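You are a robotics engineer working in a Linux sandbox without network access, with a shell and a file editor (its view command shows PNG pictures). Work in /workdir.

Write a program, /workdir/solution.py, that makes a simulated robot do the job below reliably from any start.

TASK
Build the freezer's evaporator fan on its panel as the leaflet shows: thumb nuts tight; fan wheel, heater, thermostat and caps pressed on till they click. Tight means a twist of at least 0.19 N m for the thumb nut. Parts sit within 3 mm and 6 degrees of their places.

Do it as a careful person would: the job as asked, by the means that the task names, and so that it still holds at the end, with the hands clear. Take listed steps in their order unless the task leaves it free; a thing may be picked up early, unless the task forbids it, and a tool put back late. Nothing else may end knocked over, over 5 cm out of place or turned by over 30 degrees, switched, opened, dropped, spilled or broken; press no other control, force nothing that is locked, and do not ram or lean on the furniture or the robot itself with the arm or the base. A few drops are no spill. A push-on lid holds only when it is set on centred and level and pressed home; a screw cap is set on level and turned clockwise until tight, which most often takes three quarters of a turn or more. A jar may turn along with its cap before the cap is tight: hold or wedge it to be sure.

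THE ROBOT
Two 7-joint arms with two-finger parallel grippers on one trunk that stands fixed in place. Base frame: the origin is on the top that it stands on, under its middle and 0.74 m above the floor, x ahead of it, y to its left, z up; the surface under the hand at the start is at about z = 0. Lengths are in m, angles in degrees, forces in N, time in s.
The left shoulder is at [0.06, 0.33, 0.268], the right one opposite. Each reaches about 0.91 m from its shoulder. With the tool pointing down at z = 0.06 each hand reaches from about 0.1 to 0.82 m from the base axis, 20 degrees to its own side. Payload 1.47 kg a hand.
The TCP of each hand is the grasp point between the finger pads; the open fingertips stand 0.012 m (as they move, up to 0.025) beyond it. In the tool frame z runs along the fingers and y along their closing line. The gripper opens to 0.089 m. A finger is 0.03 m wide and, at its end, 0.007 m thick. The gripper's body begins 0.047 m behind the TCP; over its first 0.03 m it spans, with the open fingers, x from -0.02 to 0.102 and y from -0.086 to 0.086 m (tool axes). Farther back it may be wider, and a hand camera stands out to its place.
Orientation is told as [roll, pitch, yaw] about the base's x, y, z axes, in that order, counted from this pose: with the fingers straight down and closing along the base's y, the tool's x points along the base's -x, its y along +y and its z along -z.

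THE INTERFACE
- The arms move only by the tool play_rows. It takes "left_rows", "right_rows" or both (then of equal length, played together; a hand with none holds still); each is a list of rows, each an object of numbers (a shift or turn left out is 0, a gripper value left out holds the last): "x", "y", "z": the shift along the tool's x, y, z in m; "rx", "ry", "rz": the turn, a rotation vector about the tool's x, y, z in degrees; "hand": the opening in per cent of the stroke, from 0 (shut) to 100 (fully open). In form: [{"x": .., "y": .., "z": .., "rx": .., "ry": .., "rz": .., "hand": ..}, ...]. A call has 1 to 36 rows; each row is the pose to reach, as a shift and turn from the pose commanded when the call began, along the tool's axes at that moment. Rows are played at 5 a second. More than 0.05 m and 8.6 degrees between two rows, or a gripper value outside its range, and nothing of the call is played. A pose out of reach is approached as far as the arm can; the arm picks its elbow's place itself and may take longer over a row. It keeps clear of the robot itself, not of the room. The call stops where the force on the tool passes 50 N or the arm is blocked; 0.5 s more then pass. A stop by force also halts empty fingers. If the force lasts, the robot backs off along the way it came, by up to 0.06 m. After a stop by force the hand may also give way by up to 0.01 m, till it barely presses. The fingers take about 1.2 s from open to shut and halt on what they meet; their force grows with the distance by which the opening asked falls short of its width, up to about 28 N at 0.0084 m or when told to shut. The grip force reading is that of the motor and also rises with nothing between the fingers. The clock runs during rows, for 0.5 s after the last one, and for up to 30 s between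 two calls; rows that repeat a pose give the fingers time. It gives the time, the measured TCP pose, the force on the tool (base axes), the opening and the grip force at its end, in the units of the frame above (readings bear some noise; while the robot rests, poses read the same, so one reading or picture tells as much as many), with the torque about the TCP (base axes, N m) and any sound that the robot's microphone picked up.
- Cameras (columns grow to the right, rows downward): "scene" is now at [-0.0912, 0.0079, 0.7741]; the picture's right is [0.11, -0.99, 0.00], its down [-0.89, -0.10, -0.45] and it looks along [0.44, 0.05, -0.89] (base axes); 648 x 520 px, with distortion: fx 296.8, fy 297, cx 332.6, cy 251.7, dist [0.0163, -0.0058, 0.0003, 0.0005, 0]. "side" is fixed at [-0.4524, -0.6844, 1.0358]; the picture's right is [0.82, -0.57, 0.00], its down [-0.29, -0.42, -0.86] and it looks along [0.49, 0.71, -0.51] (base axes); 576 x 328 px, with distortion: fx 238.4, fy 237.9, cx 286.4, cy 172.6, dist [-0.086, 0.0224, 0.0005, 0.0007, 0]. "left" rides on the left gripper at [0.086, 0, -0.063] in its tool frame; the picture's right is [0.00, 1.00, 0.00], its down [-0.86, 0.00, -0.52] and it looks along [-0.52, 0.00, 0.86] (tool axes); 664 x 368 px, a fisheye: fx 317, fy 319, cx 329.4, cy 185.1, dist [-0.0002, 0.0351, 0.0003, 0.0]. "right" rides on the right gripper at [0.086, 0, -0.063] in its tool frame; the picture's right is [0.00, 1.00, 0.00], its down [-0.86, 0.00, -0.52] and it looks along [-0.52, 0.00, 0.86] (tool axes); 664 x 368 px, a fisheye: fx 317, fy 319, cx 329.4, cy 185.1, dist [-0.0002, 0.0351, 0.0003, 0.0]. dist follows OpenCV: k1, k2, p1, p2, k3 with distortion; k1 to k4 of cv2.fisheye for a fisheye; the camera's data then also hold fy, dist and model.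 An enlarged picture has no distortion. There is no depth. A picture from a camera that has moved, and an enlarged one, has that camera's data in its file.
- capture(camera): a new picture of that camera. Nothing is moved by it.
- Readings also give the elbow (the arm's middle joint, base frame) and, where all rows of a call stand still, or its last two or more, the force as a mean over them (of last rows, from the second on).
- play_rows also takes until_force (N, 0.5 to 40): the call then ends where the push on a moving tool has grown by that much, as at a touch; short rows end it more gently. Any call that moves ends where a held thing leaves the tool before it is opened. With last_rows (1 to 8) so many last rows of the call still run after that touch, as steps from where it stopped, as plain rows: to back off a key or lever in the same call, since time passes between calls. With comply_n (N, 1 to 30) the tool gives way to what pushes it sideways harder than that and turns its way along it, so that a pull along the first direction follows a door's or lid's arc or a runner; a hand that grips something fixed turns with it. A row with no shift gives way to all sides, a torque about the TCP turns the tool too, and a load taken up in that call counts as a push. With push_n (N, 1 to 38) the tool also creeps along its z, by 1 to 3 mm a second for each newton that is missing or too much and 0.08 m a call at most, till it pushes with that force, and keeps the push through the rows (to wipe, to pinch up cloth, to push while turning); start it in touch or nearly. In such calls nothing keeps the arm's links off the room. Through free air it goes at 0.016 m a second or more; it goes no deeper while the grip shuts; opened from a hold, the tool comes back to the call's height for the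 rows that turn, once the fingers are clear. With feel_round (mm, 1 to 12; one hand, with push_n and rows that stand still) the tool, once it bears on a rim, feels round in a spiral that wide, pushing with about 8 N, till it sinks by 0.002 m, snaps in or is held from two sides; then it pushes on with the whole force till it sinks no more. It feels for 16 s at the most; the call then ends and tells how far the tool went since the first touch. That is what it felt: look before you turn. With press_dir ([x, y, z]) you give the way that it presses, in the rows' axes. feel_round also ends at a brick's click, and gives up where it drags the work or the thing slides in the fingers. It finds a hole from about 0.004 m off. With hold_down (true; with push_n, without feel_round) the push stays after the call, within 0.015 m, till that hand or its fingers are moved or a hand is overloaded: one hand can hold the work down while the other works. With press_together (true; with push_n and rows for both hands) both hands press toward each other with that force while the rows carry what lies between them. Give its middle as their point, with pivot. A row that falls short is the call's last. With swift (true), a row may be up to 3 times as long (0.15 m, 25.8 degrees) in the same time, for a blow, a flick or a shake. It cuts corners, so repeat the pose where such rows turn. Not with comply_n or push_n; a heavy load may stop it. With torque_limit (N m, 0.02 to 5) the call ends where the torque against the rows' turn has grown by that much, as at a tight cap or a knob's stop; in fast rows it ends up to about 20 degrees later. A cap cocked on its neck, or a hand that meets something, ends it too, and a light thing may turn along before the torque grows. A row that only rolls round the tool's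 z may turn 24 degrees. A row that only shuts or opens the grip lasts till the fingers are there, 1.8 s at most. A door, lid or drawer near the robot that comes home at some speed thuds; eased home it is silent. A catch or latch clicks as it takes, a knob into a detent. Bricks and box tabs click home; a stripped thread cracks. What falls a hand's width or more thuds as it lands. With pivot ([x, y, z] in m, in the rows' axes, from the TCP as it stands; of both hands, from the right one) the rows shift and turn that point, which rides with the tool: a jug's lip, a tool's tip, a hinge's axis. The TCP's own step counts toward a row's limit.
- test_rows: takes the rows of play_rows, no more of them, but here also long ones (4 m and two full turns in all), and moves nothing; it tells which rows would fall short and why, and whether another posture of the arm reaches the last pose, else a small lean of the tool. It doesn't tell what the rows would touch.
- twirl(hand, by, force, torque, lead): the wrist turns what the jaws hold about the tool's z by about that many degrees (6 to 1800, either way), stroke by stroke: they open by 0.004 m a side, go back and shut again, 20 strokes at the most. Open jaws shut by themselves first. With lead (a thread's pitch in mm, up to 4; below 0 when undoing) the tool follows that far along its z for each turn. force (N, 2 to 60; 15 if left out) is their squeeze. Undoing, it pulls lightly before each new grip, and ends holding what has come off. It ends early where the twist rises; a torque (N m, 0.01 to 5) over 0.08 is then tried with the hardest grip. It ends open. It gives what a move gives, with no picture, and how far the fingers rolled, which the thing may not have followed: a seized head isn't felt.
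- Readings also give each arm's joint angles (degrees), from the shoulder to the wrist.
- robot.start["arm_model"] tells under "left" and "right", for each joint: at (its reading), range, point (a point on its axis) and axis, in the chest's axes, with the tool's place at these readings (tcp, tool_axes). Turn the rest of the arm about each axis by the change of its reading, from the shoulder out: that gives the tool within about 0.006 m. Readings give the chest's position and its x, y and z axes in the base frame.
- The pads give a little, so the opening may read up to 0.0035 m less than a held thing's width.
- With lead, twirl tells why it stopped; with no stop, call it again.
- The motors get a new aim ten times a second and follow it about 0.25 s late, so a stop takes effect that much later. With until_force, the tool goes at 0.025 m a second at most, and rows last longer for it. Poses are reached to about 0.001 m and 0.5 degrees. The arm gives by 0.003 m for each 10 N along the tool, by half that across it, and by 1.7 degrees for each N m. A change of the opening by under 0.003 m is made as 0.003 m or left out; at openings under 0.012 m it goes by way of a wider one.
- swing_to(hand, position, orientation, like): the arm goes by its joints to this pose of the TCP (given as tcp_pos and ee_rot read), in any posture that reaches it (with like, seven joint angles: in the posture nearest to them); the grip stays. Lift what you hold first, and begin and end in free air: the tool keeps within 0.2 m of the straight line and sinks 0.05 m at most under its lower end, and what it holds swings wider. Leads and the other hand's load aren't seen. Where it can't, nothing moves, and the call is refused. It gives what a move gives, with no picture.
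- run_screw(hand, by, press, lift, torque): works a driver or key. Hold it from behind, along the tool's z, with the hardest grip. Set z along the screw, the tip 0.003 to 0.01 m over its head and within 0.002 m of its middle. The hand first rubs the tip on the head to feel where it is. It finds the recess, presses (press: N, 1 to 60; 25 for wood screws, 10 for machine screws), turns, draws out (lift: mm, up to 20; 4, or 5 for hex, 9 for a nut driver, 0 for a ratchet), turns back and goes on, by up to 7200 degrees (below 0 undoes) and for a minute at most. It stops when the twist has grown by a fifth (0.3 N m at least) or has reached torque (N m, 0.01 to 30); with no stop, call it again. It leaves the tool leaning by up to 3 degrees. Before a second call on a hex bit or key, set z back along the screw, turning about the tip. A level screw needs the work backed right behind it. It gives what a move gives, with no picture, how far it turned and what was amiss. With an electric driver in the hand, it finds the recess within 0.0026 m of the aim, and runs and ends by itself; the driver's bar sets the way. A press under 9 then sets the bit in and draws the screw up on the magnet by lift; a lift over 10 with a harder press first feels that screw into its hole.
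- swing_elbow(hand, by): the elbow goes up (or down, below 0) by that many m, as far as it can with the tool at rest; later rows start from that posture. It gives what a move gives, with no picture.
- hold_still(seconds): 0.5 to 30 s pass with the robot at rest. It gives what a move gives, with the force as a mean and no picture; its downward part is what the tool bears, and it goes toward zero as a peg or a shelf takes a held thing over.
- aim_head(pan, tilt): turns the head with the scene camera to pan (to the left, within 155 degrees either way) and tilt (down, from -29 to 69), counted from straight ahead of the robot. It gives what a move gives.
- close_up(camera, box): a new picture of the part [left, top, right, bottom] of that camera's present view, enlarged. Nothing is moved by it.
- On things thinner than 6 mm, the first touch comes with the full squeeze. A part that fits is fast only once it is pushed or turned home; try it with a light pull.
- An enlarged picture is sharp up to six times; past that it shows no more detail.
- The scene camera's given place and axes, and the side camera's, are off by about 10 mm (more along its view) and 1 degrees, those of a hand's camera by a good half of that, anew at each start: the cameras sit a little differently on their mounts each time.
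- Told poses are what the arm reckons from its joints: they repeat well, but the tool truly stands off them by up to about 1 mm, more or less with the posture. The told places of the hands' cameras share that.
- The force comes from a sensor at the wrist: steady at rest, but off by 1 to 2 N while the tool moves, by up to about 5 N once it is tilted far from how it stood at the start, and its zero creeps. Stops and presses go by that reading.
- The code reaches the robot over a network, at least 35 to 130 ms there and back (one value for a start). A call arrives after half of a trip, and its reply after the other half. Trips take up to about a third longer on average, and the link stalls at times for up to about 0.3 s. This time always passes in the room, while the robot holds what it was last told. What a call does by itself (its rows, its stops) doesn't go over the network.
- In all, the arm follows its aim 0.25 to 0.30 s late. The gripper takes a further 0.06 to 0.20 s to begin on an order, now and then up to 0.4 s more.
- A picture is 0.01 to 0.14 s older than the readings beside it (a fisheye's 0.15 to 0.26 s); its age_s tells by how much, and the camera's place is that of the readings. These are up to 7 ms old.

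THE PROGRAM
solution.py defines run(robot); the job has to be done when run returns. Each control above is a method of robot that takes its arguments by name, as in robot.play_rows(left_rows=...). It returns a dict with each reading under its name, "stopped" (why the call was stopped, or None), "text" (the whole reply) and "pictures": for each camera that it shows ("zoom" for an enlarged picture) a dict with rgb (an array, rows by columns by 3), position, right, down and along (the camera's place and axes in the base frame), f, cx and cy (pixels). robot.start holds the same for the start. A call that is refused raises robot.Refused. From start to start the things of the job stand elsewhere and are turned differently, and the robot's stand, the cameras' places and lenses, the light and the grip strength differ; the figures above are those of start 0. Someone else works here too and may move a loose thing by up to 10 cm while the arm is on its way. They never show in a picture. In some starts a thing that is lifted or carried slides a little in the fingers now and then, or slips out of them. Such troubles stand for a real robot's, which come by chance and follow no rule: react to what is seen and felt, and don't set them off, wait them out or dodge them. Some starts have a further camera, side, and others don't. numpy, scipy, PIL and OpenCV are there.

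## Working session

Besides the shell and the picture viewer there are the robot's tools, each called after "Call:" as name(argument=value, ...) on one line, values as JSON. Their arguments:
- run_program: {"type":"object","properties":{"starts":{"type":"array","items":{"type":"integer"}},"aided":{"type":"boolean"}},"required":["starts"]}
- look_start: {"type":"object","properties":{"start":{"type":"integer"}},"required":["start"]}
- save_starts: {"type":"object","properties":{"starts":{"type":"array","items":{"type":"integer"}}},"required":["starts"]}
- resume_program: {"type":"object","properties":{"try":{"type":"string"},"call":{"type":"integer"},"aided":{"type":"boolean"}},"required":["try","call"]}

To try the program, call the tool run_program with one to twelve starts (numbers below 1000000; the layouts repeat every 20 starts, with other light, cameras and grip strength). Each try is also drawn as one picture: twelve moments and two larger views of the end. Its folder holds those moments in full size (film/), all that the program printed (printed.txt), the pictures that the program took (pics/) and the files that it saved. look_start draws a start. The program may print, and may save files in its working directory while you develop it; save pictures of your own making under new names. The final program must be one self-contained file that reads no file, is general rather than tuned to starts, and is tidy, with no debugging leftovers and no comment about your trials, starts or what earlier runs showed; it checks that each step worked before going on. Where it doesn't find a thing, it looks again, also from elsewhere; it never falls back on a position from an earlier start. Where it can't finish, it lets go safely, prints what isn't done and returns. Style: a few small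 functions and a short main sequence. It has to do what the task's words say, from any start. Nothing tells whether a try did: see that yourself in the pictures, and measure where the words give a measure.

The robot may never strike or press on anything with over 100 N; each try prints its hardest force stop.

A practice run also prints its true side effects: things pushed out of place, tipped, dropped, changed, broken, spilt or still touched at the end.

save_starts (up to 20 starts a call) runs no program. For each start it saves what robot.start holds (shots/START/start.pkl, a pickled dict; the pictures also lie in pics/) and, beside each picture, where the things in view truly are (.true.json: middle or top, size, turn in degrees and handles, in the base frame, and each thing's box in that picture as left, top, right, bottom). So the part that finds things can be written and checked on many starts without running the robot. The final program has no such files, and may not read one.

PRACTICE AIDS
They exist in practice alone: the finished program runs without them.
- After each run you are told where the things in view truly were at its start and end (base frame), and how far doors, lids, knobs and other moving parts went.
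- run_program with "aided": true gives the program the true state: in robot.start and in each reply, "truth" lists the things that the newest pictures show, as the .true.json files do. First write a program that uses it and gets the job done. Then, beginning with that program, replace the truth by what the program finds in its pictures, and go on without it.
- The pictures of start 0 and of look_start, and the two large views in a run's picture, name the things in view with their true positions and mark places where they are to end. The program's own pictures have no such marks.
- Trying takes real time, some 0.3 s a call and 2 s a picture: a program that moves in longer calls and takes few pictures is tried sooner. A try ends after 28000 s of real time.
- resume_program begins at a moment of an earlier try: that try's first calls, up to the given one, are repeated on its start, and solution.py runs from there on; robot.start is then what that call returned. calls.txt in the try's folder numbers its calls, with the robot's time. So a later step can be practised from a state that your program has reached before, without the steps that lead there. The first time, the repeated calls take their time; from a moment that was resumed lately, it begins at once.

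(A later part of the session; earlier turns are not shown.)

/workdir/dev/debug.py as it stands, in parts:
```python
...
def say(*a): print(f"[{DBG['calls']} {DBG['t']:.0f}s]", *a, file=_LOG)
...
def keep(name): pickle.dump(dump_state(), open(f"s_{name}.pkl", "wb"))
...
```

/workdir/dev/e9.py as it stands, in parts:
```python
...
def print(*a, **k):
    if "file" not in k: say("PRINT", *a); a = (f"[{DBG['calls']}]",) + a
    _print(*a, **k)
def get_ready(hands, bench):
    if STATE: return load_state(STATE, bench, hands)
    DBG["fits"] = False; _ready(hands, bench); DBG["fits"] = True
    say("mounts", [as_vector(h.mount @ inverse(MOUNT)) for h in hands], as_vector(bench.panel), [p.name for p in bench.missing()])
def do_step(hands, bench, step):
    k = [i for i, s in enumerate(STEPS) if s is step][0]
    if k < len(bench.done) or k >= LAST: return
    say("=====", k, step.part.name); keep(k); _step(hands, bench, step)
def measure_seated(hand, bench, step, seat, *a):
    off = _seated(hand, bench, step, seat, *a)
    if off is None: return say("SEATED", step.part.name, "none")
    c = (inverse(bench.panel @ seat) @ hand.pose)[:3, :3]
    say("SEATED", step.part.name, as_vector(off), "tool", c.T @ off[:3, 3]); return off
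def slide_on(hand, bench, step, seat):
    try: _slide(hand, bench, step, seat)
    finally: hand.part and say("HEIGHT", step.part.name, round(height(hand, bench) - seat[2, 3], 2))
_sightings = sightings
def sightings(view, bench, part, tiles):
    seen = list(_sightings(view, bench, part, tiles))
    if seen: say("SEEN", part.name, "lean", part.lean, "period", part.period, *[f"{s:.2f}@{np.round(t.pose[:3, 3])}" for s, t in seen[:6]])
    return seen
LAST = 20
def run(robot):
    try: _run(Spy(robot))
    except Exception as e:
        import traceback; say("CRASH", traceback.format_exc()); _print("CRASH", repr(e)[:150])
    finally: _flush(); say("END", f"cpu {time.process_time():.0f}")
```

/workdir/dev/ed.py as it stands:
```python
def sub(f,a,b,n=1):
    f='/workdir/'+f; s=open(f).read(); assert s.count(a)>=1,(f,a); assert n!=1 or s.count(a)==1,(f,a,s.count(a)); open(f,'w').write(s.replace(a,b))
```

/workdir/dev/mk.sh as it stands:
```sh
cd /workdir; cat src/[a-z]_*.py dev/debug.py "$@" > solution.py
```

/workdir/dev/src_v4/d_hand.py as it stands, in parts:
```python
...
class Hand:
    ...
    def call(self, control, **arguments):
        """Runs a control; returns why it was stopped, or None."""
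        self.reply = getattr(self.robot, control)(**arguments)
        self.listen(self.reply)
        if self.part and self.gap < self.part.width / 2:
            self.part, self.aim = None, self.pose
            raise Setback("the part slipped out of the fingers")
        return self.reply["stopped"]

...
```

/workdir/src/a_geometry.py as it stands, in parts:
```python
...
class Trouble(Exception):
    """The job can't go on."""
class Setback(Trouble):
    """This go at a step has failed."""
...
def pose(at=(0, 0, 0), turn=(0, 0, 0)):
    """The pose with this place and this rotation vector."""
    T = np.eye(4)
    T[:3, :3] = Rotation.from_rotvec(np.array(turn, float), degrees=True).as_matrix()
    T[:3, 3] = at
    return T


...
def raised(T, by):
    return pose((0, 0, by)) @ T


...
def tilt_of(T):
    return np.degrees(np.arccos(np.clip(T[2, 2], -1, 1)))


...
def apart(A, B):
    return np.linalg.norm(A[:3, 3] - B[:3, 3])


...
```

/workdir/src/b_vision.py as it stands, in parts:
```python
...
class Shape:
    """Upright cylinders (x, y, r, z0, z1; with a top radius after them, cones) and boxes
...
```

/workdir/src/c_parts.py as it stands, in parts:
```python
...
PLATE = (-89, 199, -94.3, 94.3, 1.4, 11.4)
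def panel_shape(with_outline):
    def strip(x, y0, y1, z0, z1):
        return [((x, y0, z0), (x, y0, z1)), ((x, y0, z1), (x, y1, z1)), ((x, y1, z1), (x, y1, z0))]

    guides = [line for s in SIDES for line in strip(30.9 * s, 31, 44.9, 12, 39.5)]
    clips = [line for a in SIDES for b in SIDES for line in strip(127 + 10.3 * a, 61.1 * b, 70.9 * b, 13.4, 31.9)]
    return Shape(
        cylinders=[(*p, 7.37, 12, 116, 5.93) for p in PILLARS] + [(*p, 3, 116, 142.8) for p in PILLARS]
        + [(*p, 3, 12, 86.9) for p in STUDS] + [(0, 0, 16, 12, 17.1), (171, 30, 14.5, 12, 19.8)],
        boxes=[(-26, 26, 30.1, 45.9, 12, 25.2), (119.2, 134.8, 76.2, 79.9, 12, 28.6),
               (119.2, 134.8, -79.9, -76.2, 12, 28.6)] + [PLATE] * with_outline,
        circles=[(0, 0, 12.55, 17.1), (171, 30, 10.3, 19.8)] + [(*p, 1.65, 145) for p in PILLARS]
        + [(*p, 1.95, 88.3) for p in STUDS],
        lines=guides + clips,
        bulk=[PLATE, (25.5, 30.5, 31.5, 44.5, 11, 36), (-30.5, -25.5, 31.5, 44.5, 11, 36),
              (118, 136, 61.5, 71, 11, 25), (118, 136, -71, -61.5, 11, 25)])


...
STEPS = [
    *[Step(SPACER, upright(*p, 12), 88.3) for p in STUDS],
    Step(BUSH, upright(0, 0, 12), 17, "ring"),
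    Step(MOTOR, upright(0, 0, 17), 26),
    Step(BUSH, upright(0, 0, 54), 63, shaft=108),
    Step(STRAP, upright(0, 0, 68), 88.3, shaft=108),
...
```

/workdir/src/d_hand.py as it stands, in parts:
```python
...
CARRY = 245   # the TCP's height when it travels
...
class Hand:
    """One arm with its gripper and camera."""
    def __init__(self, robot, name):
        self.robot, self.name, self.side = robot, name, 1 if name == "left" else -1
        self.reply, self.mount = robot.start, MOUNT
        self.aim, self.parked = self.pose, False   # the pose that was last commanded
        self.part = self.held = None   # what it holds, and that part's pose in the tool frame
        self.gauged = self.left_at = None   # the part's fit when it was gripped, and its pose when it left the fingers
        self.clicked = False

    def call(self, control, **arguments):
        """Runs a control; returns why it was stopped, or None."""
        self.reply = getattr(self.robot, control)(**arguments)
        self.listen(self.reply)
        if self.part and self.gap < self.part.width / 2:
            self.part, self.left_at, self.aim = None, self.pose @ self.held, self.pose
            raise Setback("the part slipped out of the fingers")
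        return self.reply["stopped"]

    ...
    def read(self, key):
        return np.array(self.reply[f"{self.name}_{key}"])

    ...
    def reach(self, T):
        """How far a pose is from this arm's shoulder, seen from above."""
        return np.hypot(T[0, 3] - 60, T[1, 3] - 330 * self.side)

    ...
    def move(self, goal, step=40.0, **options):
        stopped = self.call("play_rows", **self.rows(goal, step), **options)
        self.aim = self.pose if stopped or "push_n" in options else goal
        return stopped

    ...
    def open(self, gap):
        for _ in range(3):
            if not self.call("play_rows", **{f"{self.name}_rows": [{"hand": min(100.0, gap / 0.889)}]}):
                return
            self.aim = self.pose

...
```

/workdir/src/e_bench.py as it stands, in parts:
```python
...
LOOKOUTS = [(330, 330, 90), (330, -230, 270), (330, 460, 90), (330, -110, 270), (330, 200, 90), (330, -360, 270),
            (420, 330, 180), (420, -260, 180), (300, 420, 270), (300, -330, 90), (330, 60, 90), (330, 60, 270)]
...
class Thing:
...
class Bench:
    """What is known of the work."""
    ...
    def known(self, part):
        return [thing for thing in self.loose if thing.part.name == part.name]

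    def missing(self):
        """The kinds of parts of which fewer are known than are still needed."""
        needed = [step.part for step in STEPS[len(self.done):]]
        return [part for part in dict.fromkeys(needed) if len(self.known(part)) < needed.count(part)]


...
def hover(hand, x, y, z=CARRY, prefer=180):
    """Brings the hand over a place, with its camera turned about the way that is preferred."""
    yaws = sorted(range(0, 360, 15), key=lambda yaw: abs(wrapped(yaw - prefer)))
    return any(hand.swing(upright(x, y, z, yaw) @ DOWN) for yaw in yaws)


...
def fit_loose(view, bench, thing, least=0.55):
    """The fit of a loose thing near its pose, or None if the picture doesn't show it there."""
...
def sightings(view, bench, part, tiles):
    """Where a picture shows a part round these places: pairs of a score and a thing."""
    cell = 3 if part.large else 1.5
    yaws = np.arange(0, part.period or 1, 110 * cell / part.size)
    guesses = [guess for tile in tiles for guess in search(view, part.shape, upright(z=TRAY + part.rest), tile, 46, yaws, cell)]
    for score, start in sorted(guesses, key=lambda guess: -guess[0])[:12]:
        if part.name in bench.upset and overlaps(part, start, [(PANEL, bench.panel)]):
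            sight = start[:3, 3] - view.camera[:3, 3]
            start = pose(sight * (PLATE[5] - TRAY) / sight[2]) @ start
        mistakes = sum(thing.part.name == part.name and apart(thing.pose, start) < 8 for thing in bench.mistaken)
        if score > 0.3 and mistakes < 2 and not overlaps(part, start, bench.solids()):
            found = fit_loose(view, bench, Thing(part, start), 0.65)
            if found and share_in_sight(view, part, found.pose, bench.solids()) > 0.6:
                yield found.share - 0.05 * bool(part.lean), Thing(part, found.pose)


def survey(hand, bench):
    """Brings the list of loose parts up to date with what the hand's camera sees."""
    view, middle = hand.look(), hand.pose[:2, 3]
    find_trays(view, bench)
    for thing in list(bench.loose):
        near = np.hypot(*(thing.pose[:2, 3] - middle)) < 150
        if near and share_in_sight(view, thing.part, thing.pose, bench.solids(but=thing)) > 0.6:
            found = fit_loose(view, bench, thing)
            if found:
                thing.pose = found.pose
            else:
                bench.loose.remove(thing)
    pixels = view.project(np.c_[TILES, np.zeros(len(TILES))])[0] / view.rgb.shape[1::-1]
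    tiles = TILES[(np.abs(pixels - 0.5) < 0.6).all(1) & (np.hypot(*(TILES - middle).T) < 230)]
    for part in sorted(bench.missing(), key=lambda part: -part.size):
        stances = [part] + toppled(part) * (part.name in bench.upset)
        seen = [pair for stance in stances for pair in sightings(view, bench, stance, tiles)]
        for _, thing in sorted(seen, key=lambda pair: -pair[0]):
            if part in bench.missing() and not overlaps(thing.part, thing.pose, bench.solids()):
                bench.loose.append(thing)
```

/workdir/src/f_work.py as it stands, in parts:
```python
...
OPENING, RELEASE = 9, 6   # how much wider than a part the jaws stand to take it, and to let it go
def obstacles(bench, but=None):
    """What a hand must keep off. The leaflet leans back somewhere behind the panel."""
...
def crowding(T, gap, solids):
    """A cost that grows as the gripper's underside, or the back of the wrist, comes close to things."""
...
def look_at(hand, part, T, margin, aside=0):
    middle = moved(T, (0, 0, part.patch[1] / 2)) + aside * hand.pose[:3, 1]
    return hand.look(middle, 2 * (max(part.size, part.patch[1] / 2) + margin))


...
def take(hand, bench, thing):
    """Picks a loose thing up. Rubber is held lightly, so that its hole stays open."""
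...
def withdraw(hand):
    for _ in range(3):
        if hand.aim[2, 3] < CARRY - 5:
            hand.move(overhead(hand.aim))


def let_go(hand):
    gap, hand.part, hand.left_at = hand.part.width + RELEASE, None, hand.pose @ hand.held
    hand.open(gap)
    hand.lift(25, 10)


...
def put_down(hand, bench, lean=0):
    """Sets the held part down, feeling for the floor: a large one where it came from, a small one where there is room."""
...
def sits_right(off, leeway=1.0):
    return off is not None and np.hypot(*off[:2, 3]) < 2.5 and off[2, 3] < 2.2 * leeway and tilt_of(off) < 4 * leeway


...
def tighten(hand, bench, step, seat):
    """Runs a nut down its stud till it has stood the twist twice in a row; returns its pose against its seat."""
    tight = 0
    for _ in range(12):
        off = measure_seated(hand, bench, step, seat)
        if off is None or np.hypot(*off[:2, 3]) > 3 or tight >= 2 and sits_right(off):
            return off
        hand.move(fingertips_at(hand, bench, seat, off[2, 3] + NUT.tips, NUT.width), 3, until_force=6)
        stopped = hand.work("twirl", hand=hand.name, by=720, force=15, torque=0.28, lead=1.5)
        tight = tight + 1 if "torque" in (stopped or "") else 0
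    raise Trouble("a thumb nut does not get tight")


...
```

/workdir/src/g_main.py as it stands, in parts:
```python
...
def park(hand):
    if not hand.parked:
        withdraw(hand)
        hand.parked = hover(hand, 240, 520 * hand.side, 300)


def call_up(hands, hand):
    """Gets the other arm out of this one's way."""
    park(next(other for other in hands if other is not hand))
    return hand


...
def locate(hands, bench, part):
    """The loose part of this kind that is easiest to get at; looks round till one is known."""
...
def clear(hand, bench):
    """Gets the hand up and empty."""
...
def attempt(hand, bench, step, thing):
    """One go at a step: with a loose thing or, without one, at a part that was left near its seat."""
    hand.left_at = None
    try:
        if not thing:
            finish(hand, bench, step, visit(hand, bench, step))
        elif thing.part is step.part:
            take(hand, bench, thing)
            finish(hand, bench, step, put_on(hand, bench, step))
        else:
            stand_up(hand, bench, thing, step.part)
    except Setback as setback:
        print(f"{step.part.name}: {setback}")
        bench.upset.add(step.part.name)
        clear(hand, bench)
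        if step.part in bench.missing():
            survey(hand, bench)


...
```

View /workdir/viz/a.png

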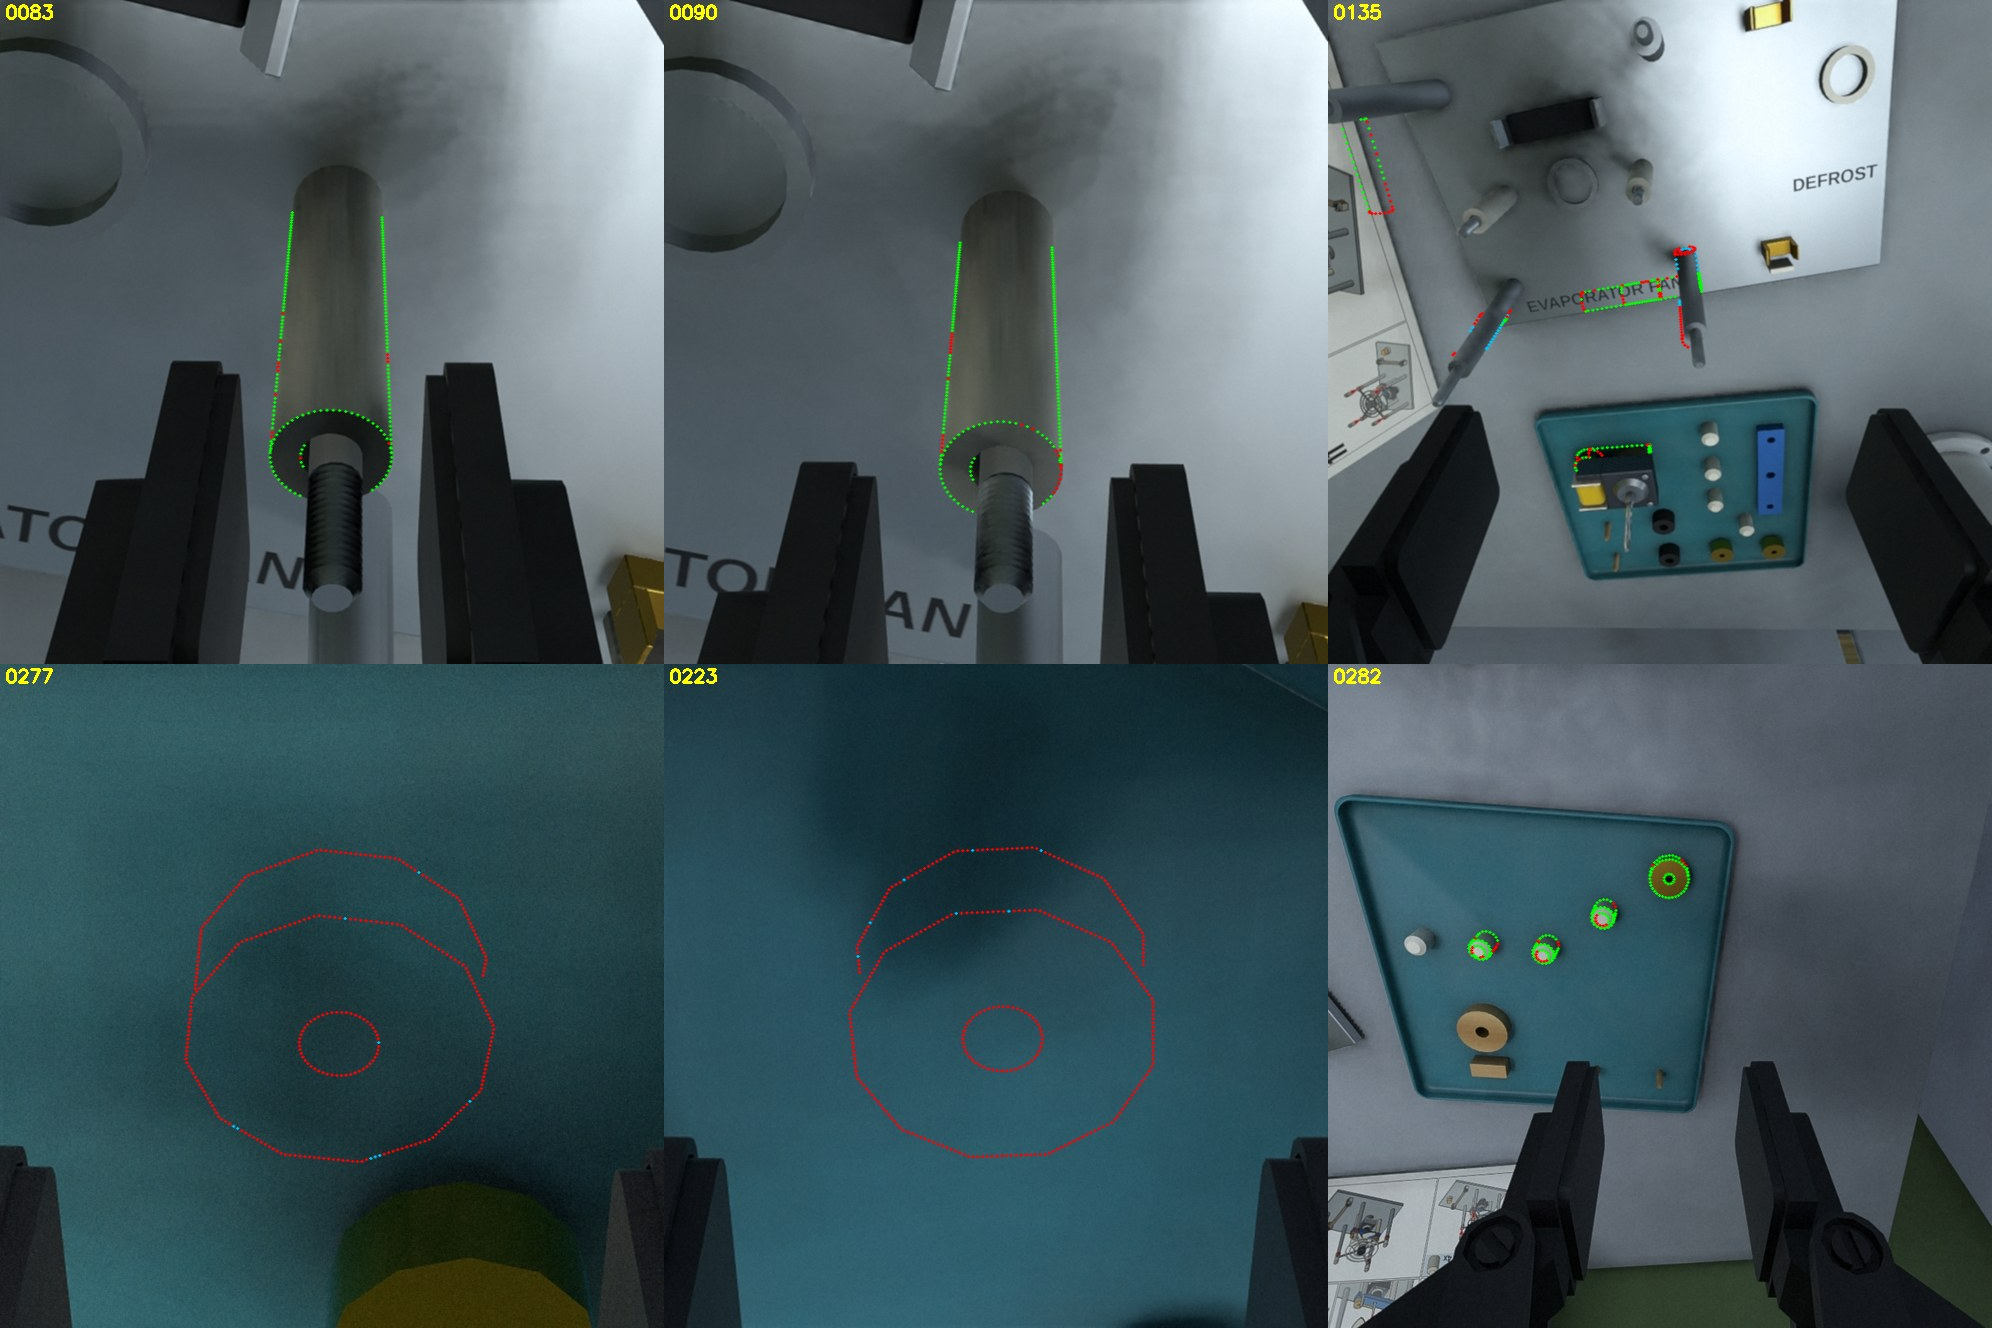

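```bash
cd /workdir; cat > /tmp/e3.py <<'EOF'
exec(open('dev/ed.py').read())
A,B,C,D,E,F,G=[f'src/{n}.py' for n in 'a_geometry b_vision c_parts d_hand e_bench f_work g_main'.split()]
sub(C,"""(119.2, 134.8, -79.9, -76.2, 12, 28.6)] + [PLATE] * with_outline,""","""(119.2, 134.8, -79.9, -76.2, 12, 28.6)],""")
sub(C,"lines=guides + clips,","lines=guides + clips + Shape(boxes=[PLATE] * with_outline).lines,")
sub(C,"bulk=[PLATE, (25.5","bulk=[(*PLATE[:5], 9), (25.5")
sub(D,"""        self.gauged = self.left_at = None   # the part's fit when it was gripped, and its pose when it left the fingers
        self.clicked = False
""","""        self.gauged, self.clicked = None, False   # the part's fit when it was gripped, and whether it has clicked since
""")
sub(D,"self.part, self.left_at, self.aim = None, self.pose @ self.held, self.pose","self.part, self.aim = None, self.pose")
sub(F,"gap, hand.part, hand.left_at = hand.part.width + RELEASE, None, hand.pose @ hand.held","gap, hand.part = hand.part.width + RELEASE, None")
sub(F,"np.hypot(*off[:2, 3]) < 2.5 and","np.hypot(*off[:2, 3]) < 4 and")
sub(F,"if off is None or np.hypot(*off[:2, 3]) > 3 or","if off is None or np.hypot(*off[:2, 3]) > 4 or")
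sub(E,"apart(thing.pose, start) < 8 for","apart(thing.pose, start) < part.size for")
sub(E,"found = fit_loose(view, bench, Thing(part, start), 0.65)","found = fit_loose(view, bench, Thing(part, start), 0.8 if part.lean else 0.65)")
sub(F,"""    survey(hand, bench)
    if thing not in bench.loose or crowding(thing.pose @ grip, gap, obstacles(bench, thing)) > 2 * planned + 20:
        raise Setback("things no longer lie as they did")
    hand.open(gap)
    hand.move(raised(thing.pose @ grip, 40))
    found = fit_loose(look_at(hand, part, thing.pose, 15), bench, thing)
    bench.loose.remove(thing)
    if not found:
        bench.mistaken.append(thing)
        raise Setback("the part is not where it was")
    thing.pose = found.pose
    return grip
""","""    survey(hand, bench)
    if thing in bench.loose:
        if crowding(thing.pose @ grip, gap, obstacles(bench, thing)) > 2 * planned + 20:
            raise Setback("other things are in the way")
        hand.open(gap)
        hand.move(raised(thing.pose @ grip, 40), **({"until_force": 8} if planned > 100 else {}))
        found = fit_loose(look_at(hand, part, thing.pose, 15), bench, thing)
        bench.loose.remove(thing)
        if found:
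            thing.pose = found.pose
            return grip
    bench.mistaken.append(thing)
    raise Setback("the part is not where it was")
""")
sub(G,"""    hand.left_at = None
""","")
sub(G,"""a part that was left near its seat.""","""a part that may be on its seat already.""")
s=open(G).read()
i,j=s.index("def do_step("),s.index("def run(")
s=s[:i]+'''def do_step(hands, bench, step):
    done, taken = len(bench.done), len(bench.taken)
    for go in range(1, 13):
        thing, seat = locate(hands, bench, step.part), bench.panel @ step.seat
        nearer, farther = sorted(hands, key=lambda hand: max(hand.reach(thing.pose), hand.reach(seat) * (thing.part is step.part)))
        hand = call_up(hands, nearer if go % 4 else farther)
        thing.tries += 1
        attempt(hand, bench, step, thing)
        if hand.part:
            break
        if len(bench.done) == done and len(bench.taken) > taken and step.part in bench.missing():
            attempt(call_up(hands, min(hands, key=lambda hand: hand.reach(seat))), bench, step, None)
        if len(bench.done) > done:
            return
    raise Trouble(f"the {step.part.name} could not be put on")


'''+s[j:]
open(G,'w').write(s)
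sub('dev/e9.py',"LAST = 20","""_arrive = arrive
def arrive(hand, goals, gap, solids, *a):
    k = _arrive(hand, goals, gap, solids, *a); say("CROWD", round(crowding(goals[k], gap, solids))); return k
LAST = 20""")
EOF
python3 /tmp/e3.py; sh dev/mk.sh dev/e9.py; python3 -c "import solution"; python3 dev/stats.py 030; ls runs/030_start19/s_*
```

```text
030_start18 tilt [0.09, 0.24]; 030_start19 tilt [0.16, 0.32]; 030_start22 tilt [0.1, 0.18]; 030_start27 tilt [0.09, 0.11]; 
spacer     n=8 held z 4.33±0.11 dz -0.27 share 0.89 min 0.76| seated z 0.41 toolx 0.26 y 0.25 | H [0.2 0.4 0.4 0.4 0.4 0.6 0.6 0.6]
bush       n=6 held z 3.99±0.13 dz 0.09 share 0.94 min 0.93| seated z -0.08 toolx 0.17 y 0.12 | H [-1.  -0.7 -0.1  0.2  0.4  0.4]
motor      n=3 held z 6.64±0.11 dz -0.13 share 0.76 min 0.75| seated z -0.16 toolx -0.02 y -0.21 | H [-0.4 -0.1  0.2]
strap      n=3 held z 4.00±0.30 dz 0.29 share 0.87 min 0.86| seated z 0.41 toolx 0.64 y 0.02 | H [0.1 0.1 0.2]
thumb nut  n=6 held z 3.85±0.13 dz 0.49 share 0.99 min 0.97| seated z 0.55 toolx -0.38 y 0.01 | H [5.5 5.9 5.9 6.  6.1 6.1]
fan wheel  n=3 held z 4.18±0.02 dz -0.03 share 0.84 min 0.82| seated z -0.21 toolx 0.52 y -0.35 | H [-0.7 -0.4 -0.3]
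thermostat n=3 held z 5.18±0.41 dz 0.22 share 0.87 min 0.86| seated z 0.17 toolx -0.70 y -0.03 | H [0.1 0.4 0.6]
heater     n=3 held z 11.01±0.10 dz 0.22 share 0.86 min 0.83| seated z -0.07 toolx 0.51 y -0.01 | H [-0.7 -0.2 -0.1]
grommet    n=12 held z 4.28±1.83 dz 0.28 share 0.94 min 0.76| seated z 0.02 toolx 0.01 y -0.14 | H [-0.2 -0.2 -0.2 -0.1 -0.1 -0.   0.1  0.1  0.1  0.3  0.3  0.7]
guard      n=3 held z 4.20±0.21 dz -0.12 share 0.66 min 0.66| seated z 0.12 toolx 0.84 y -0.34 | H [-0.5 -0.5 -0.1]
cap        n=12 held z 4.17±0.16 dz -0.25 share 0.91 min 0.86| seated z 0.02 toolx 0.35 y 0.10 | H [-0.8 -0.6 -0.5 -0.5 -0.2 -0.2 -0.1 -0.1 -0.1  0.1  0.1  0.2]
runs/030_start19/s_0.pkl
runs/030_start19/s_1.pkl
runs/030_start19/s_10.pkl
runs/030_start19/s_11.pkl
runs/030_start19/s_12.pkl
runs/030_start19/s_13.pkl
runs/030_start19/s_14.pkl
runs/030_start19/s_15.pkl
runs/030_start19/s_16.pkl
runs/030_start19/s_17.pkl
runs/030_start19/s_18.pkl
runs/030_start19/s_19.pkl
runs/030_start19/s_2.pkl
runs/030_start19/s_3.pkl
runs/030_start19/s_4.pkl
runs/030_start19/s_5.pkl
runs/030_start19/s_6.pkl
runs/030_start19/s_7.pkl
runs/030_start19/s_8.pkl
runs/030_start19/s_9.pkl
```

```bash
cd /workdir; for r in 18 19 22; do grep -n "fit grommet\|SEATED grommet\|HEIGHT grommet" runs/030_start$r/log.txt | sed 's/  */ /g; s/^[0-9]*://' | awk '{print}' | cut -c1-120 | head -40 | grep -v "SEEN" | awk 'NR<=36'; echo; done | grep -B1 -A7 "fit grommet.* [-0-9.]* [-0-9.]* \(0\|-0\|1\|6\|7\|8\|9\)\.[0-9]* " | head -80
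```

```text
[444 1030s] fit grommet 1.00/287 [ 334.19 -349.42 4.14 -0. 0.02 0. ] d [-0.07 -0.31 0.58 -0. 0.02 0. ]
[447 1034s] fit grommet 0.98/266 [ 334.3 -349.61 4.31 -0.26 0.09 -0. ] d [ 0.11 -0.18 0.17 -0.25 0.07 -0. ]
[452 1041s] fit grommet 0.95/265 [370.81 33.95 218.69 0.16 -0.07 42.5 ] d [-0.11 -0.02 -0.12 0.03 0.01 0. ]
[455 1044s] fit grommet 0.92/265 [370.15 33.01 173.21 0.08 -0.07 42.6 ] d [ 0.03 0.01 0.02 0.03 -0.01 -0. ]
[458 1046s] fit grommet 0.91/264 [371.85 31.8 149.81 0.02 -0.08 42.6 ] d [ 0. -0.02 -0. -0.05 -0.03 -0. ]
[464 1056s] fit grommet 0.96/119 [371.99 31.67 116.04 -0. 0.06 42.6 ] d [-0.06 -0.02 0.03 -0.07 0.12 0. ]
[464 1056s] HEIGHT grommet 0.09
[468 1059s] fit grommet 0.95/244 [372.23 31.7 116.32 -0.06 -0.02 42.57] d [ 0.1 0.15 0.02 -0.02 -0.06 -0. ]
[468 1059s] SEATED grommet [ 0.17 0.04 0.02 -0.06 -0.03 -0. ] tool [ 0.13 -0.12 -0.02]
[475 1069s] fit grommet 1.00/286 [ 304.98 -312.72 3.89 -0.02 0.03 0. ] d [-0.18 0.74 0.47 -0.02 0.03 -0. ]
[478 1074s] fit grommet 0.97/215 [ 304.94 -313.02 4.17 -0.2 -0.09 -0. ] d [-0.04 -0.3 0.28 -0.18 -0.12 -0. ]
[483 1081s] fit grommet 0.96/215 [313.01 -82.04 218.55 -0.09 0.11 -17.4 ] d [ 0.05 -0.07 0.08 -0.05 0.03 0. ]
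[486 1083s] fit grommet 0.94/215 [311.64 -81.25 172.97 -0.12 0.12 -17.4 ] d [ 0.03 -0.02 0.03 -0.03 0.02 0. ]
[489 1086s] fit grommet 0.91/215 [311.92 -81.65 150.05 -0.16 0.13 -17.3 ] d [-0.02 0. -0.02 -0.03 0.02 0. ]
[495 1096s] fit grommet 0.98/137 [312.36 -81.9 116.08 -0.15 -0.09 -17.4 ] d [-0.15 0.06 0.73 -0.03 -0.22 -0. ]
[495 1096s] HEIGHT grommet 0.29
[499 1099s] fit grommet 0.95/243 [312.3 -81.63 115.9 -0.13 -0.11 -17.53] d [ 0.28 0.06 -0.19 -0.05 -0.11 0. ]
[499 1099s] SEATED grommet [ 0.25 0.15 -0.19 -0.02 -0.12 -0. ] tool [ 0.21 -0.21 0.19]
[511 1119s] fit grommet 1.00/286 [ 270.58 -298.21 4.62 -0.07 -0.01 0. ] d [-0.29 1.22 1.22 -0.07 -0. -0. ]
[514 1123s] fit grommet 0.93/215 [ 270.57 -298.42 4.9 -0.68 -0.22 -0. ] d [-0.01 -0.21 0.28 -0.61 -0.22 -0. ]
[524 1140s] fit grommet 0.96/228 [ 258.54 90.29 219.04 -0.08 -0. -107.6 ] d [ 0.01 -0.23 -0.16 -0.05 -0.15 0. ]
[527 1143s] fit grommet 0.96/228 [ 259.44 91.02 173.23 -0.19 -0.1 -107.6 ] d [-0.01 -0.02 -0.02 -0.03 0.05 -0. ]
[530 1146s] fit grommet 0.96/223 [ 258.54 90.98 150.14 -0.09 0.01 -107.6 ] d [ 0.01 0.02 0.01 0.03 -0.04 0. ]
[536 1156s] fit grommet 0.96/128 [ 259.16 90.79 115.63 -0.18 0.21 -107.6 ] d [ 0.02 -0.19 -0.01 0.1 0.17 0. ]
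[536 1156s] HEIGHT grommet -0.25
[540 1159s] fit grommet 0.99/227 [ 258.97 90.86 116.1 -0.19 0.21 -107.45] d [ 0.3 -0.3 0.19 0.07 0.12 -0. ]
[540 1159s] SEATED grommet [ 0.2 0.38 0.19 -0.13 0.03 0. ] tool [-0.36 0.23 -0.19]
[554 1182s] fit grommet 1.00/286 [ 233.42 -318.35 4.32 -0.04 0.01 0. ] d [ 0.04 -0.23 1.03 -0.04 0.01 -0. ]
[558 1189s] fit grommet 0.98/252 [ 232.57 -318.21 4.53 0. -0.03 -0. ] d [-0.84 0.14 0.21 0.04 -0.03 -0. ]
[568 1207s] fit grommet 0.96/252 [199.38 -22.39 218.07 0.12 0.47 152.8 ] d [-0.1 0.01 0.04 -0.01 0.09 -0. ]
[571 1210s] fit grommet 0.95/252 [199.82 -21.72 172.77 -0.29 0.43 152.6 ] d [ 0. -0.01 -0.01 0.01 0.01 -0. ]
[574 1212s] fit grommet 0.94/252 [199.8 -22.41 149.99 -0.29 0.39 152.6 ] d [-0.02 0.01 0.02 0.03 -0.01 0. ]
[580 1222s] fit grommet 0.98/126 [199.68 -22.33 116.01 0.18 0.31 152.6 ] d [-0.22 0.09 0.22 0.14 0.32 -0. ]
[580 1222s] HEIGHT grommet 0.08
[584 1225s] fit grommet 0.99/223 [199.51 -22.29 116.27 0.15 0.12 152.52] d [ 0.41 -0.16 0.28 0.12 0.08 -0. ]
[584 1225s] SEATED grommet [-0.43 -0.05 0.28 -0.07 -0.13 0. ] tool [-0.44 0.05 -0.28]

[476 1021s] fit grommet 0.99/298 [ 313.91 -231.9 4.09 -0.01 -0.02 -0. ] d [-0.43 -0. 0.87 -0. -0.02 0. ]
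[479 1025s] fit grommet 0.87/234 [ 314.04 -232.72 4.21 0.01 -0.12 0. ] d [ 0.13 -0.81 0.13 0.02 -0.1 0. ]
[484 1032s] fit grommet 0.94/248 [405.88 200.15 218.02 0.12 -0.2 108.3 ] d [ 0.01 0.01 0.01 -0. -0.1 -0. ]
[487 1035s] fit grommet 0.93/248 [405.23 201.92 172.98 -0.12 -0.27 108.8 ] d [-0. -0.01 -0.04 -0.01 -0.08 -0. ]
[490 1037s] fit grommet 0.93/249 [406. 201.54 150.37 -0.11 -0.25 108.8 ] d [ 0.07 0.02 0.09 -0. 0.02 0. ]
[496 1047s] fit grommet 0.96/169 [406.21 201.71 115.97 -0.08 -0.27 108.8 ] d [-0.13 -0.04 0.1 -0.01 0.11 0. ]
[496 1047s] HEIGHT grommet -0.18
[500 1050s] fit grommet 0.95/242 [406.07 201.66 116.21 -0.25 -0.16 108.93] d [ 0.49 -0.39 0.02 -0.02 -0.13 -0. ]
[500 1050s] SEATED grommet [-0.53 -0.33 0.02 -0.12 0.06 0. ] tool [ 0.33 0.53 -0.02]
[508 1062s] fit grommet 0.99/299 [ 307.33 -271.97 3.72 -0.04 -0.01 -0. ] d [-0.16 0.7 0.73 -0.04 -0.01 0. ]
[511 1066s] fit grommet 0.99/270 [ 307.31 -271.63 3.94 0.1 0.05 -0. ] d [-0.02 0.33 0.22 0.15 0.06 -0. ]
[516 1074s] fit grommet 0.95/264 [381.24 76.63 218.13 -0.1 0.02 -90.9 ] d [-0.1 0.04 -0.01 0.1 0.12 -0. ]
[519 1076s] fit grommet 0.98/264 [380.54 77.54 172.33 0.1 -0.12 -91.9 ] d [-0. 0. -0. -0. 0. -0.]
[522 1078s] fit grommet 0.97/263 [380.53 77.76 149.12 0.12 -0.09 -91.9 ] d [-0.01 0.01 -0.01 0.03 0.01 0. ]
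[528 1087s] fit grommet 0.98/153 [380.27 77.81 115.88 0.04 -0.35 -91.9 ] d [-0.15 0.05 1.16 -0.22 -0.11 -0. ]
[528 1087s] HEIGHT grommet -0.07
[532 1090s] fit grommet 0.96/236 [380.28 77.56 116.17 0.21 -0.25 -91.78] d [-0.26 0.7 -0.1 -0.07 -0.16 0. ]
[532 1090s] SEATED grommet [-0.7 -0.28 -0.1 0.16 -0.07 0. ] tool [-0.46 -0.6 0.1 ]
[540 1106s] fit grommet 1.00/297 [ 240.95 -197.19 4.16 -0.01 -0.02 -0. ] d [-0.18 0.06 0.83 -0.01 -0.02 -0. ]
[543 1111s] fit grommet 0.98/252 [ 241.05 -197.51 4.6 0.6 -0.18 0. ] d [ 0.09 -0.32 0.44 0.61 -0.16 0. ]
[548 1118s] fit grommet 0.98/264 [281.37 228.5 218.07 -0.01 0.04 48.3 ] d [-0.05 -0.09 -0.03 -0.01 0.02 -0. ]
[551 1120s] fit grommet 0.97/267 [279.69 227.33 172.89 0.14 -0.26 48.9 ] d [ 0.03 0.03 0.03 0.03 -0.01 0. ]
[554 1122s] fit grommet 0.97/266 [279.66 227.25 149.68 -0.17 -0.05 48.9 ] d [-0.01 -0.02 -0.02 -0.01 0.01 -0. ]
[560 1132s] fit grommet 0.97/140 [279.75 227.42 116.24 -0.21 -0.18 48.9 ] d [-0.01 -0.02 -0.04 0.02 -0.14 0. ]
[560 1132s] HEIGHT grommet 0.68
[564 1135s] fit grommet 0.97/229 [279.91 227.28 116.32 0.02 -0.18 48.98] d [-0.19 0.04 0.15 0.07 -0.09 0. ]
[564 1135s] SEATED grommet [-0.09 0.17 0.15 -0.02 -0.11 -0. ] tool [-0.09 -0.16 -0.16]
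[572 1151s] fit grommet 1.00/294 [372.11 -28.94 -0.2 -0.02 -0.05 0. ] d [-0.62 1.67 -2.85 -0.02 -0.05 -0. ]
[575 1156s] fit grommet 0.81/246 [371.63 -26.06 -2.2 1.56 0.19 -0.01] d [-0.48 2.87 -2. 1.57 0.24 -0.01]
[580 1166s] fit grommet 0.97/315 [ 253.23 103.32 218.63 -0.54 1.76 -121. ] d [-2.38 1.49 2.46 1.06 1.28 -0. ]
[583 1168s] fit grommet 0.97/315 [ 255.06 102.09 172. 0.06 0.03 -121.51] d [-0.02 0.01 0.02 0.03 0.01 -0. ]
[586 1170s] fit grommet 0.96/315 [ 254.76 101.99 149.1 0.05 0.02 -121.51] d [ 0. -0. -0. -0.01 -0. -0. ]
[592 1179s] fit grommet 0.95/165 [ 255.12 102.26 115.3 -0.21 0.27 -121.51] d [-0. -0.05 -0.01 0.02 0.21 -0. ]
[592 1179s] HEIGHT grommet -0.09
[596 1182s] fit grommet 0.97/233 [ 255.26 102. 115.51 -0.14 0.23 -121.67] d [ 0.59 0.22 -0.08 0.1 0.14 -0. ]
[596 1182s] SEATED grommet [-0.5 0.39 -0.08 -0.17 0.01 0. ] tool [-0.39 0.5 0.08]

[448 982s] fit grommet 1.00/284 [ 293.5 -334.05 3.86 -0.02 0.02 0. ] d [-0.65 -0.27 0.61 -0.02 0.02 -0. ]
[451 986s] fit grommet 0.85/270 [ 293.85 -333.96 4.37 0.22 -0.13 0. ] d [ 0.36 0.09 0.52 0.24 -0.15 0. ]
[456 994s] fit grommet 0.94/270 [338.38 111.15 219.54 0.01 0.09 60.3 ] d [-0.17 -0.12 -0.14 0.03 0.09 -0. ]
[459 997s] fit grommet 0.96/270 [338.04 112.13 172.79 -0.14 0.11 60.4 ] d [ 0.05 0.05 0.04 0.01 -0.05 0. ]
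[462 999s] fit grommet 0.92/270 [337.53 112.63 149.6 -0.09 0.14 60.4 ] d [-0.01 0. 0.01 0.02 0.05 -0. ]
[468 1009s] fit grommet 0.93/143 [337.43 112.7 115.72 -0.05 -0.09 60.4 ] d [-0.07 -0.06 -0.07 0.08 -0.24 0. ]
```

```bash
cd /workdir; cat > dev/e10.py <<'EOF'

PLAN = [(0, 160, 45), (2, 130, 55), (6, 130, 55), (16, 130, 45), (3, 190, 0), (9, 130, 55), (11, 130, 55), (8, 150, 0), (10, 130, 0)]
def experiment(robot):
    hands, bench = [Hand(robot, "left"), Hand(robot, "right")], Bench()
    get_ready(hands, bench)
    for k, z, lean in PLAN:
        step = STEPS[k]; part = step.part; say("=====", k, part.name); keep(k)
        try:
            for _ in range(3):
                thing = locate(hands, bench, part); hand = call_up(hands, min(hands, key=lambda h: h.reach(thing.pose)))
                try: take(hand, bench, thing); break
                except Setback as s: print(part.name, s); clear(hand, bench); survey(hand, bench)
            before = list(bench.loose)
            T = hand.pose; hand.move(raised(T, z - T[2, 3]) @ pose(turn=(0, -lean, 0)))
            hand.part = None; hand.open(part.width + 10); withdraw(hand); hover(hand, *T[:2, 3])
            bench.upset.add(part.name); survey(hand, bench); keep(f"{k}d")
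            for go in range(5):
                for x, y, yaw in sorted(LOOKOUTS, key=lambda place: hands[place[1] < 100].parked):
                    if part in bench.missing() and hover(call_up(hands, hands[y < 100]), x, y, CARRY, yaw): survey(hands[y < 100], bench)
                new = [t for t in bench.known(part) if t not in before]
                print("EXP", part.name, go, [(t.part.lean, t.part.period, np.round(t.pose[:3, 3]).tolist(), round(tilt_of(t.pose))) for t in new])
                if not new: break
                thing = max(new, key=lambda t: t.part is not part); hand = call_up(hands, min(hands, key=lambda h: h.reach(thing.pose))); thing.tries += 1
                if thing.part is part:
                    if part.large:
                        try: take(hand, bench, thing); put_down(hand, bench)
                        except Setback as s: print(part.name, s); clear(hand, bench); survey(hand, bench); continue
                    break
                attempt(hand, bench, step, thing)
        except Trouble as t: print("EXP trouble", t); [clear(h, bench) for h in hands]
    for h in hands: park(h)
_run = experiment
EOF
sh dev/mk.sh dev/e9.py dev/e10.py; python3 -c "import solution"
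```

```text
(no output)
```

Call:
run_program(starts=[0,3])

```text
start 0: the program ran to its end; ended at 810 s after 416 calls; force stops 0; side effects: none; picture: runs/031_start0/film.png
truly, at the start (base frame, m): fan panel middle [0.262, 0.03, 0.073], turned 167.0 degrees; motor bush middle [0.341, 0.46, 0.011], turned -89.0 degrees; motor bush middle [0.343, 0.402, 0.011], turned -89.0 degrees; fan motor middle [0.379, 0.318, 0.053], turned -89.0 degrees; long spacer middle [0.401, 0.463, 0.032], turned -89.0 degrees; long spacer middle [0.403, 0.408, 0.032], turned -89.0 degrees; motor strap middle [0.234, 0.339, 0.009], turned -89.0 degrees; fan guard middle [0.426, -0.24, 0.012], turned -90.0 degrees; red grommet middle [0.41, -0.338, 0.01], turned 13.0 degrees; red grommet middle [0.311, -0.341, 0.01], turned -90.0 degrees; red grommet middle [0.238, -0.292, 0.01], turned 40.0 degrees; red grommet middle [0.249, -0.36, 0.01], turned 146.0 degrees; thumb nut middle [0.283, 0.455, 0.011], turned -89.0 degrees; thumb nut middle [0.227, 0.454, 0.011], turned -89.0 degrees; evaporator fan wheel middle [0.27, -0.214, 0.019], turned -90.0 degrees; push cap middle [0.288, 0.37, 0.014], turned -89.0 degrees
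truly, at the end (base frame, m): fan panel middle [0.262, 0.03, 0.073], turned 167.0 degrees; motor bush middle [0.358, 0.453, 0.011], turned -91.0 degrees; motor bush middle [0.334, 0.37, 0.011], turned -146.0 degrees; fan motor middle [0.389, 0.307, 0.053], turned -94.0 degrees; long spacer middle [0.418, 0.453, 0.032], turned -92.0 degrees; long spacer middle [0.424, 0.391, 0.01], turned -64.0 degrees; motor strap middle [0.242, 0.339, 0.009], turned -92.0 degrees; fan guard middle [0.426, -0.24, 0.012], turned -90.0 degrees; red grommet middle [0.402, -0.326, 0.01], turned -35.0 degrees; red grommet middle [0.311, -0.341, 0.01], turned -90.0 degrees; red grommet middle [0.238, -0.292, 0.01], turned 40.0 degrees; red grommet middle [0.249, -0.36, 0.01], turned 146.0 degrees; thumb nut middle [0.304, 0.444, 0.011], turned -75.0 degrees; thumb nut middle [0.242, 0.453, 0.011], turned -92.0 degrees; evaporator fan wheel middle [0.27, -0.214, 0.019], turned -90.0 degrees; push cap middle [0.299, 0.367, 0.014], turned -92.0 degrees
[48] EXP spacer 0 [(-30, 180, [410.0, 403.0, 3.0], 0)]
[58] spacer: the fingers missed the part
[68] EXP spacer 1 [(0, 0, [403.0, 460.0, 4.0], 0), (-30, 180, [411.0, 401.0, 3.0], 0)]
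[78] spacer: the fingers missed the part
[82] EXP spacer 2 [(0, 0, [404.0, 459.0, 4.0], 0), (-30, 180, [413.0, 398.0, 4.0], 0)]
[92] spacer: the fingers missed the part
[96] EXP spacer 3 [(0, 0, [407.0, 457.0, 5.0], 0), (-30, 180, [416.0, 396.0, 4.0], 0)]
[106] spacer: the fingers missed the part
[110] EXP spacer 4 [(0, 0, [409.0, 455.0, 4.0], 0), (-30, 180, [417.0, 394.0, 4.0], 0)]
[120] spacer: the fingers missed the part
[138] EXP bush 0 [(0, 0, [329.0, 368.0, 4.0], 0)]
[154] EXP thumb nut 0 [(-20, 30, [311.0, 462.0, 3.0], 0), (0, 30, [237.0, 451.0, 4.0], 0)]
[174] EXP thumb nut 1 [(0, 30, [238.0, 450.0, 4.0], 0), (-20, 30, [293.0, 446.0, 4.0], 0)]
[194] EXP thumb nut 2 [(0, 30, [240.0, 453.0, 5.0], 0), (-20, 30, [296.0, 447.0, 4.0], 0)]
[214] EXP thumb nut 3 [(0, 30, [242.0, 455.0, 5.0], 0), (0, 30, [303.0, 445.0, 4.0], 0)]
[249] EXP cap 0 [(0, 0, [368.0, -180.0, 4.0], 0)]
[266] EXP motor 0 [(0, 360, [374.0, 309.0, 3.0], 2)]
[303] EXP thermostat 0 [(0, 0, [293.0, -364.0, 3.0], 0)]
[321] EXP grommet 0 [(-20, 180, [407.0, -322.0, 4.0], 0)]
[341] EXP grommet 1 [(0, 0, [403.0, -326.0, 4.0], 0)]
[357] EXP fan wheel 0 [(0, 90, [270.0, -214.0, 5.0], 0)]
[395] EXP heater 0 [(0, 180, [418.0, -381.0, 11.0], 0)]

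start 3: the program ran to its end; ended at 1675 s after 519 calls; force stops 0; side effects: none; picture: runs/031_start3/film.png
truly, at the start (base frame, m): fan panel middle [0.294, 0.031, 0.073], turned -87.0 degrees; motor bush middle [0.312, 0.434, 0.011], turned -81.0 degrees; motor bush middle [0.321, 0.377, 0.011], turned -81.0 degrees; fan motor middle [0.367, 0.298, 0.053], turned -81.0 degrees; long spacer middle [0.371, 0.445, 0.032], turned -81.0 degrees; long spacer middle [0.379, 0.39, 0.032], turned -81.0 degrees; motor strap middle [0.221, 0.301, 0.009], turned -81.0 degrees; fan guard middle [0.376, -0.24, 0.012], turned -90.0 degrees; red grommet middle [0.251, -0.379, 0.01], turned -62.0 degrees; red grommet middle [0.238, -0.332, 0.01], turned -115.0 degrees; red grommet middle [0.221, -0.298, 0.01], turned -90.0 degrees; red grommet middle [0.184, -0.296, 0.01], turned 157.0 degrees; thumb nut middle [0.255, 0.422, 0.011], turned -81.0 degrees; thumb nut middle [0.2, 0.414, 0.011], turned -81.0 degrees; evaporator fan wheel middle [0.22, -0.214, 0.019], turned -90.0 degrees; push cap middle [0.271, 0.339, 0.014], turned -81.0 degrees
truly, at the end (base frame, m): fan panel middle [0.294, 0.031, 0.073], turned -87.0 degrees; motor bush middle [0.313, 0.434, 0.011], turned -81.0 degrees; motor bush middle [0.297, 0.386, 0.015], turned 147.0 degrees; fan motor middle [0.405, 0.298, 0.056], turned -117.0 degrees; long spacer middle [0.372, 0.446, 0.032], turned -80.0 degrees; long spacer middle [0.368, 0.411, 0.01], turned 172.0 degrees; motor strap middle [0.222, 0.301, 0.009], turned -81.0 degrees; fan guard middle [0.376, -0.24, 0.012], turned -90.0 degrees; red grommet middle [0.251, -0.379, 0.01], turned -62.0 degrees; red grommet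 middle [0.235, -0.317, 0.011], turned -170.0 degrees; red grommet middle [0.221, -0.298, 0.01], turned -90.0 degrees; red grommet middle [0.184, -0.296, 0.01], turned 157.0 degrees; thumb nut middle [0.256, 0.422, 0.011], turned -81.0 degrees; thumb nut middle [0.224, 0.423, 0.011], turned -99.0 degrees; evaporator fan wheel middle [0.22, -0.214, 0.019], turned -90.0 degrees; push cap middle [0.26, 0.361, 0.011], turned -150.0 degrees
[44] EXP spacer 0 [(-30, 180, [366.0, 411.0, 4.0], 0)]
[50] spacer: the part is not where it was
[56] EXP spacer 1 [(-30, 180, [366.0, 409.0, 4.0], 0)]
[62] spacer: the part is not where it was
[89] EXP spacer 2 [(-30, 180, [207.0, 109.0, 12.0], 0)]
[93] spacer: the part is not where it was
[119] EXP spacer 3 [(-30, 180, [207.0, 109.0, 12.0], 0)]
[123] spacer: the part is not where it was
[149] EXP spacer 4 []
[172] EXP bush 0 [(-20, 180, [368.0, 400.0, 4.0], 0)]
[175] bush: the part is not where it was
[182] EXP bush 1 [(-20, 180, [369.0, 402.0, 4.0], 0)]
[185] bush: the part is not where it was
[203] EXP bush 2 [(-20, 180, [390.0, -579.0, 4.0], 0)]
[206] bush: the part is not where it was
[213] EXP bush 3 [(-20, 180, [390.0, -576.0, 4.0], 0)]
[216] bush: the part is not where it was
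[229] EXP bush 4 [(-20, 180, [177.0, 217.0, 4.0], 0)]
[244] bush: the part is not where it was
[265] EXP thumb nut 0 [(0, 30, [223.0, 424.0, 3.0], 0)]
[316] EXP cap 0 []
[358] EXP motor 0 []
[374] EXP thermostat 0 [(0, 0, [339.0, -316.0, 4.0], 0)]
[425] EXP grommet 0 []
[452] EXP fan wheel 0 [(0, 90, [221.0, -215.0, 5.0], 0)]
[498] EXP heater 0 [(0, 180, [368.0, -384.0, 10.0], 0)]
```

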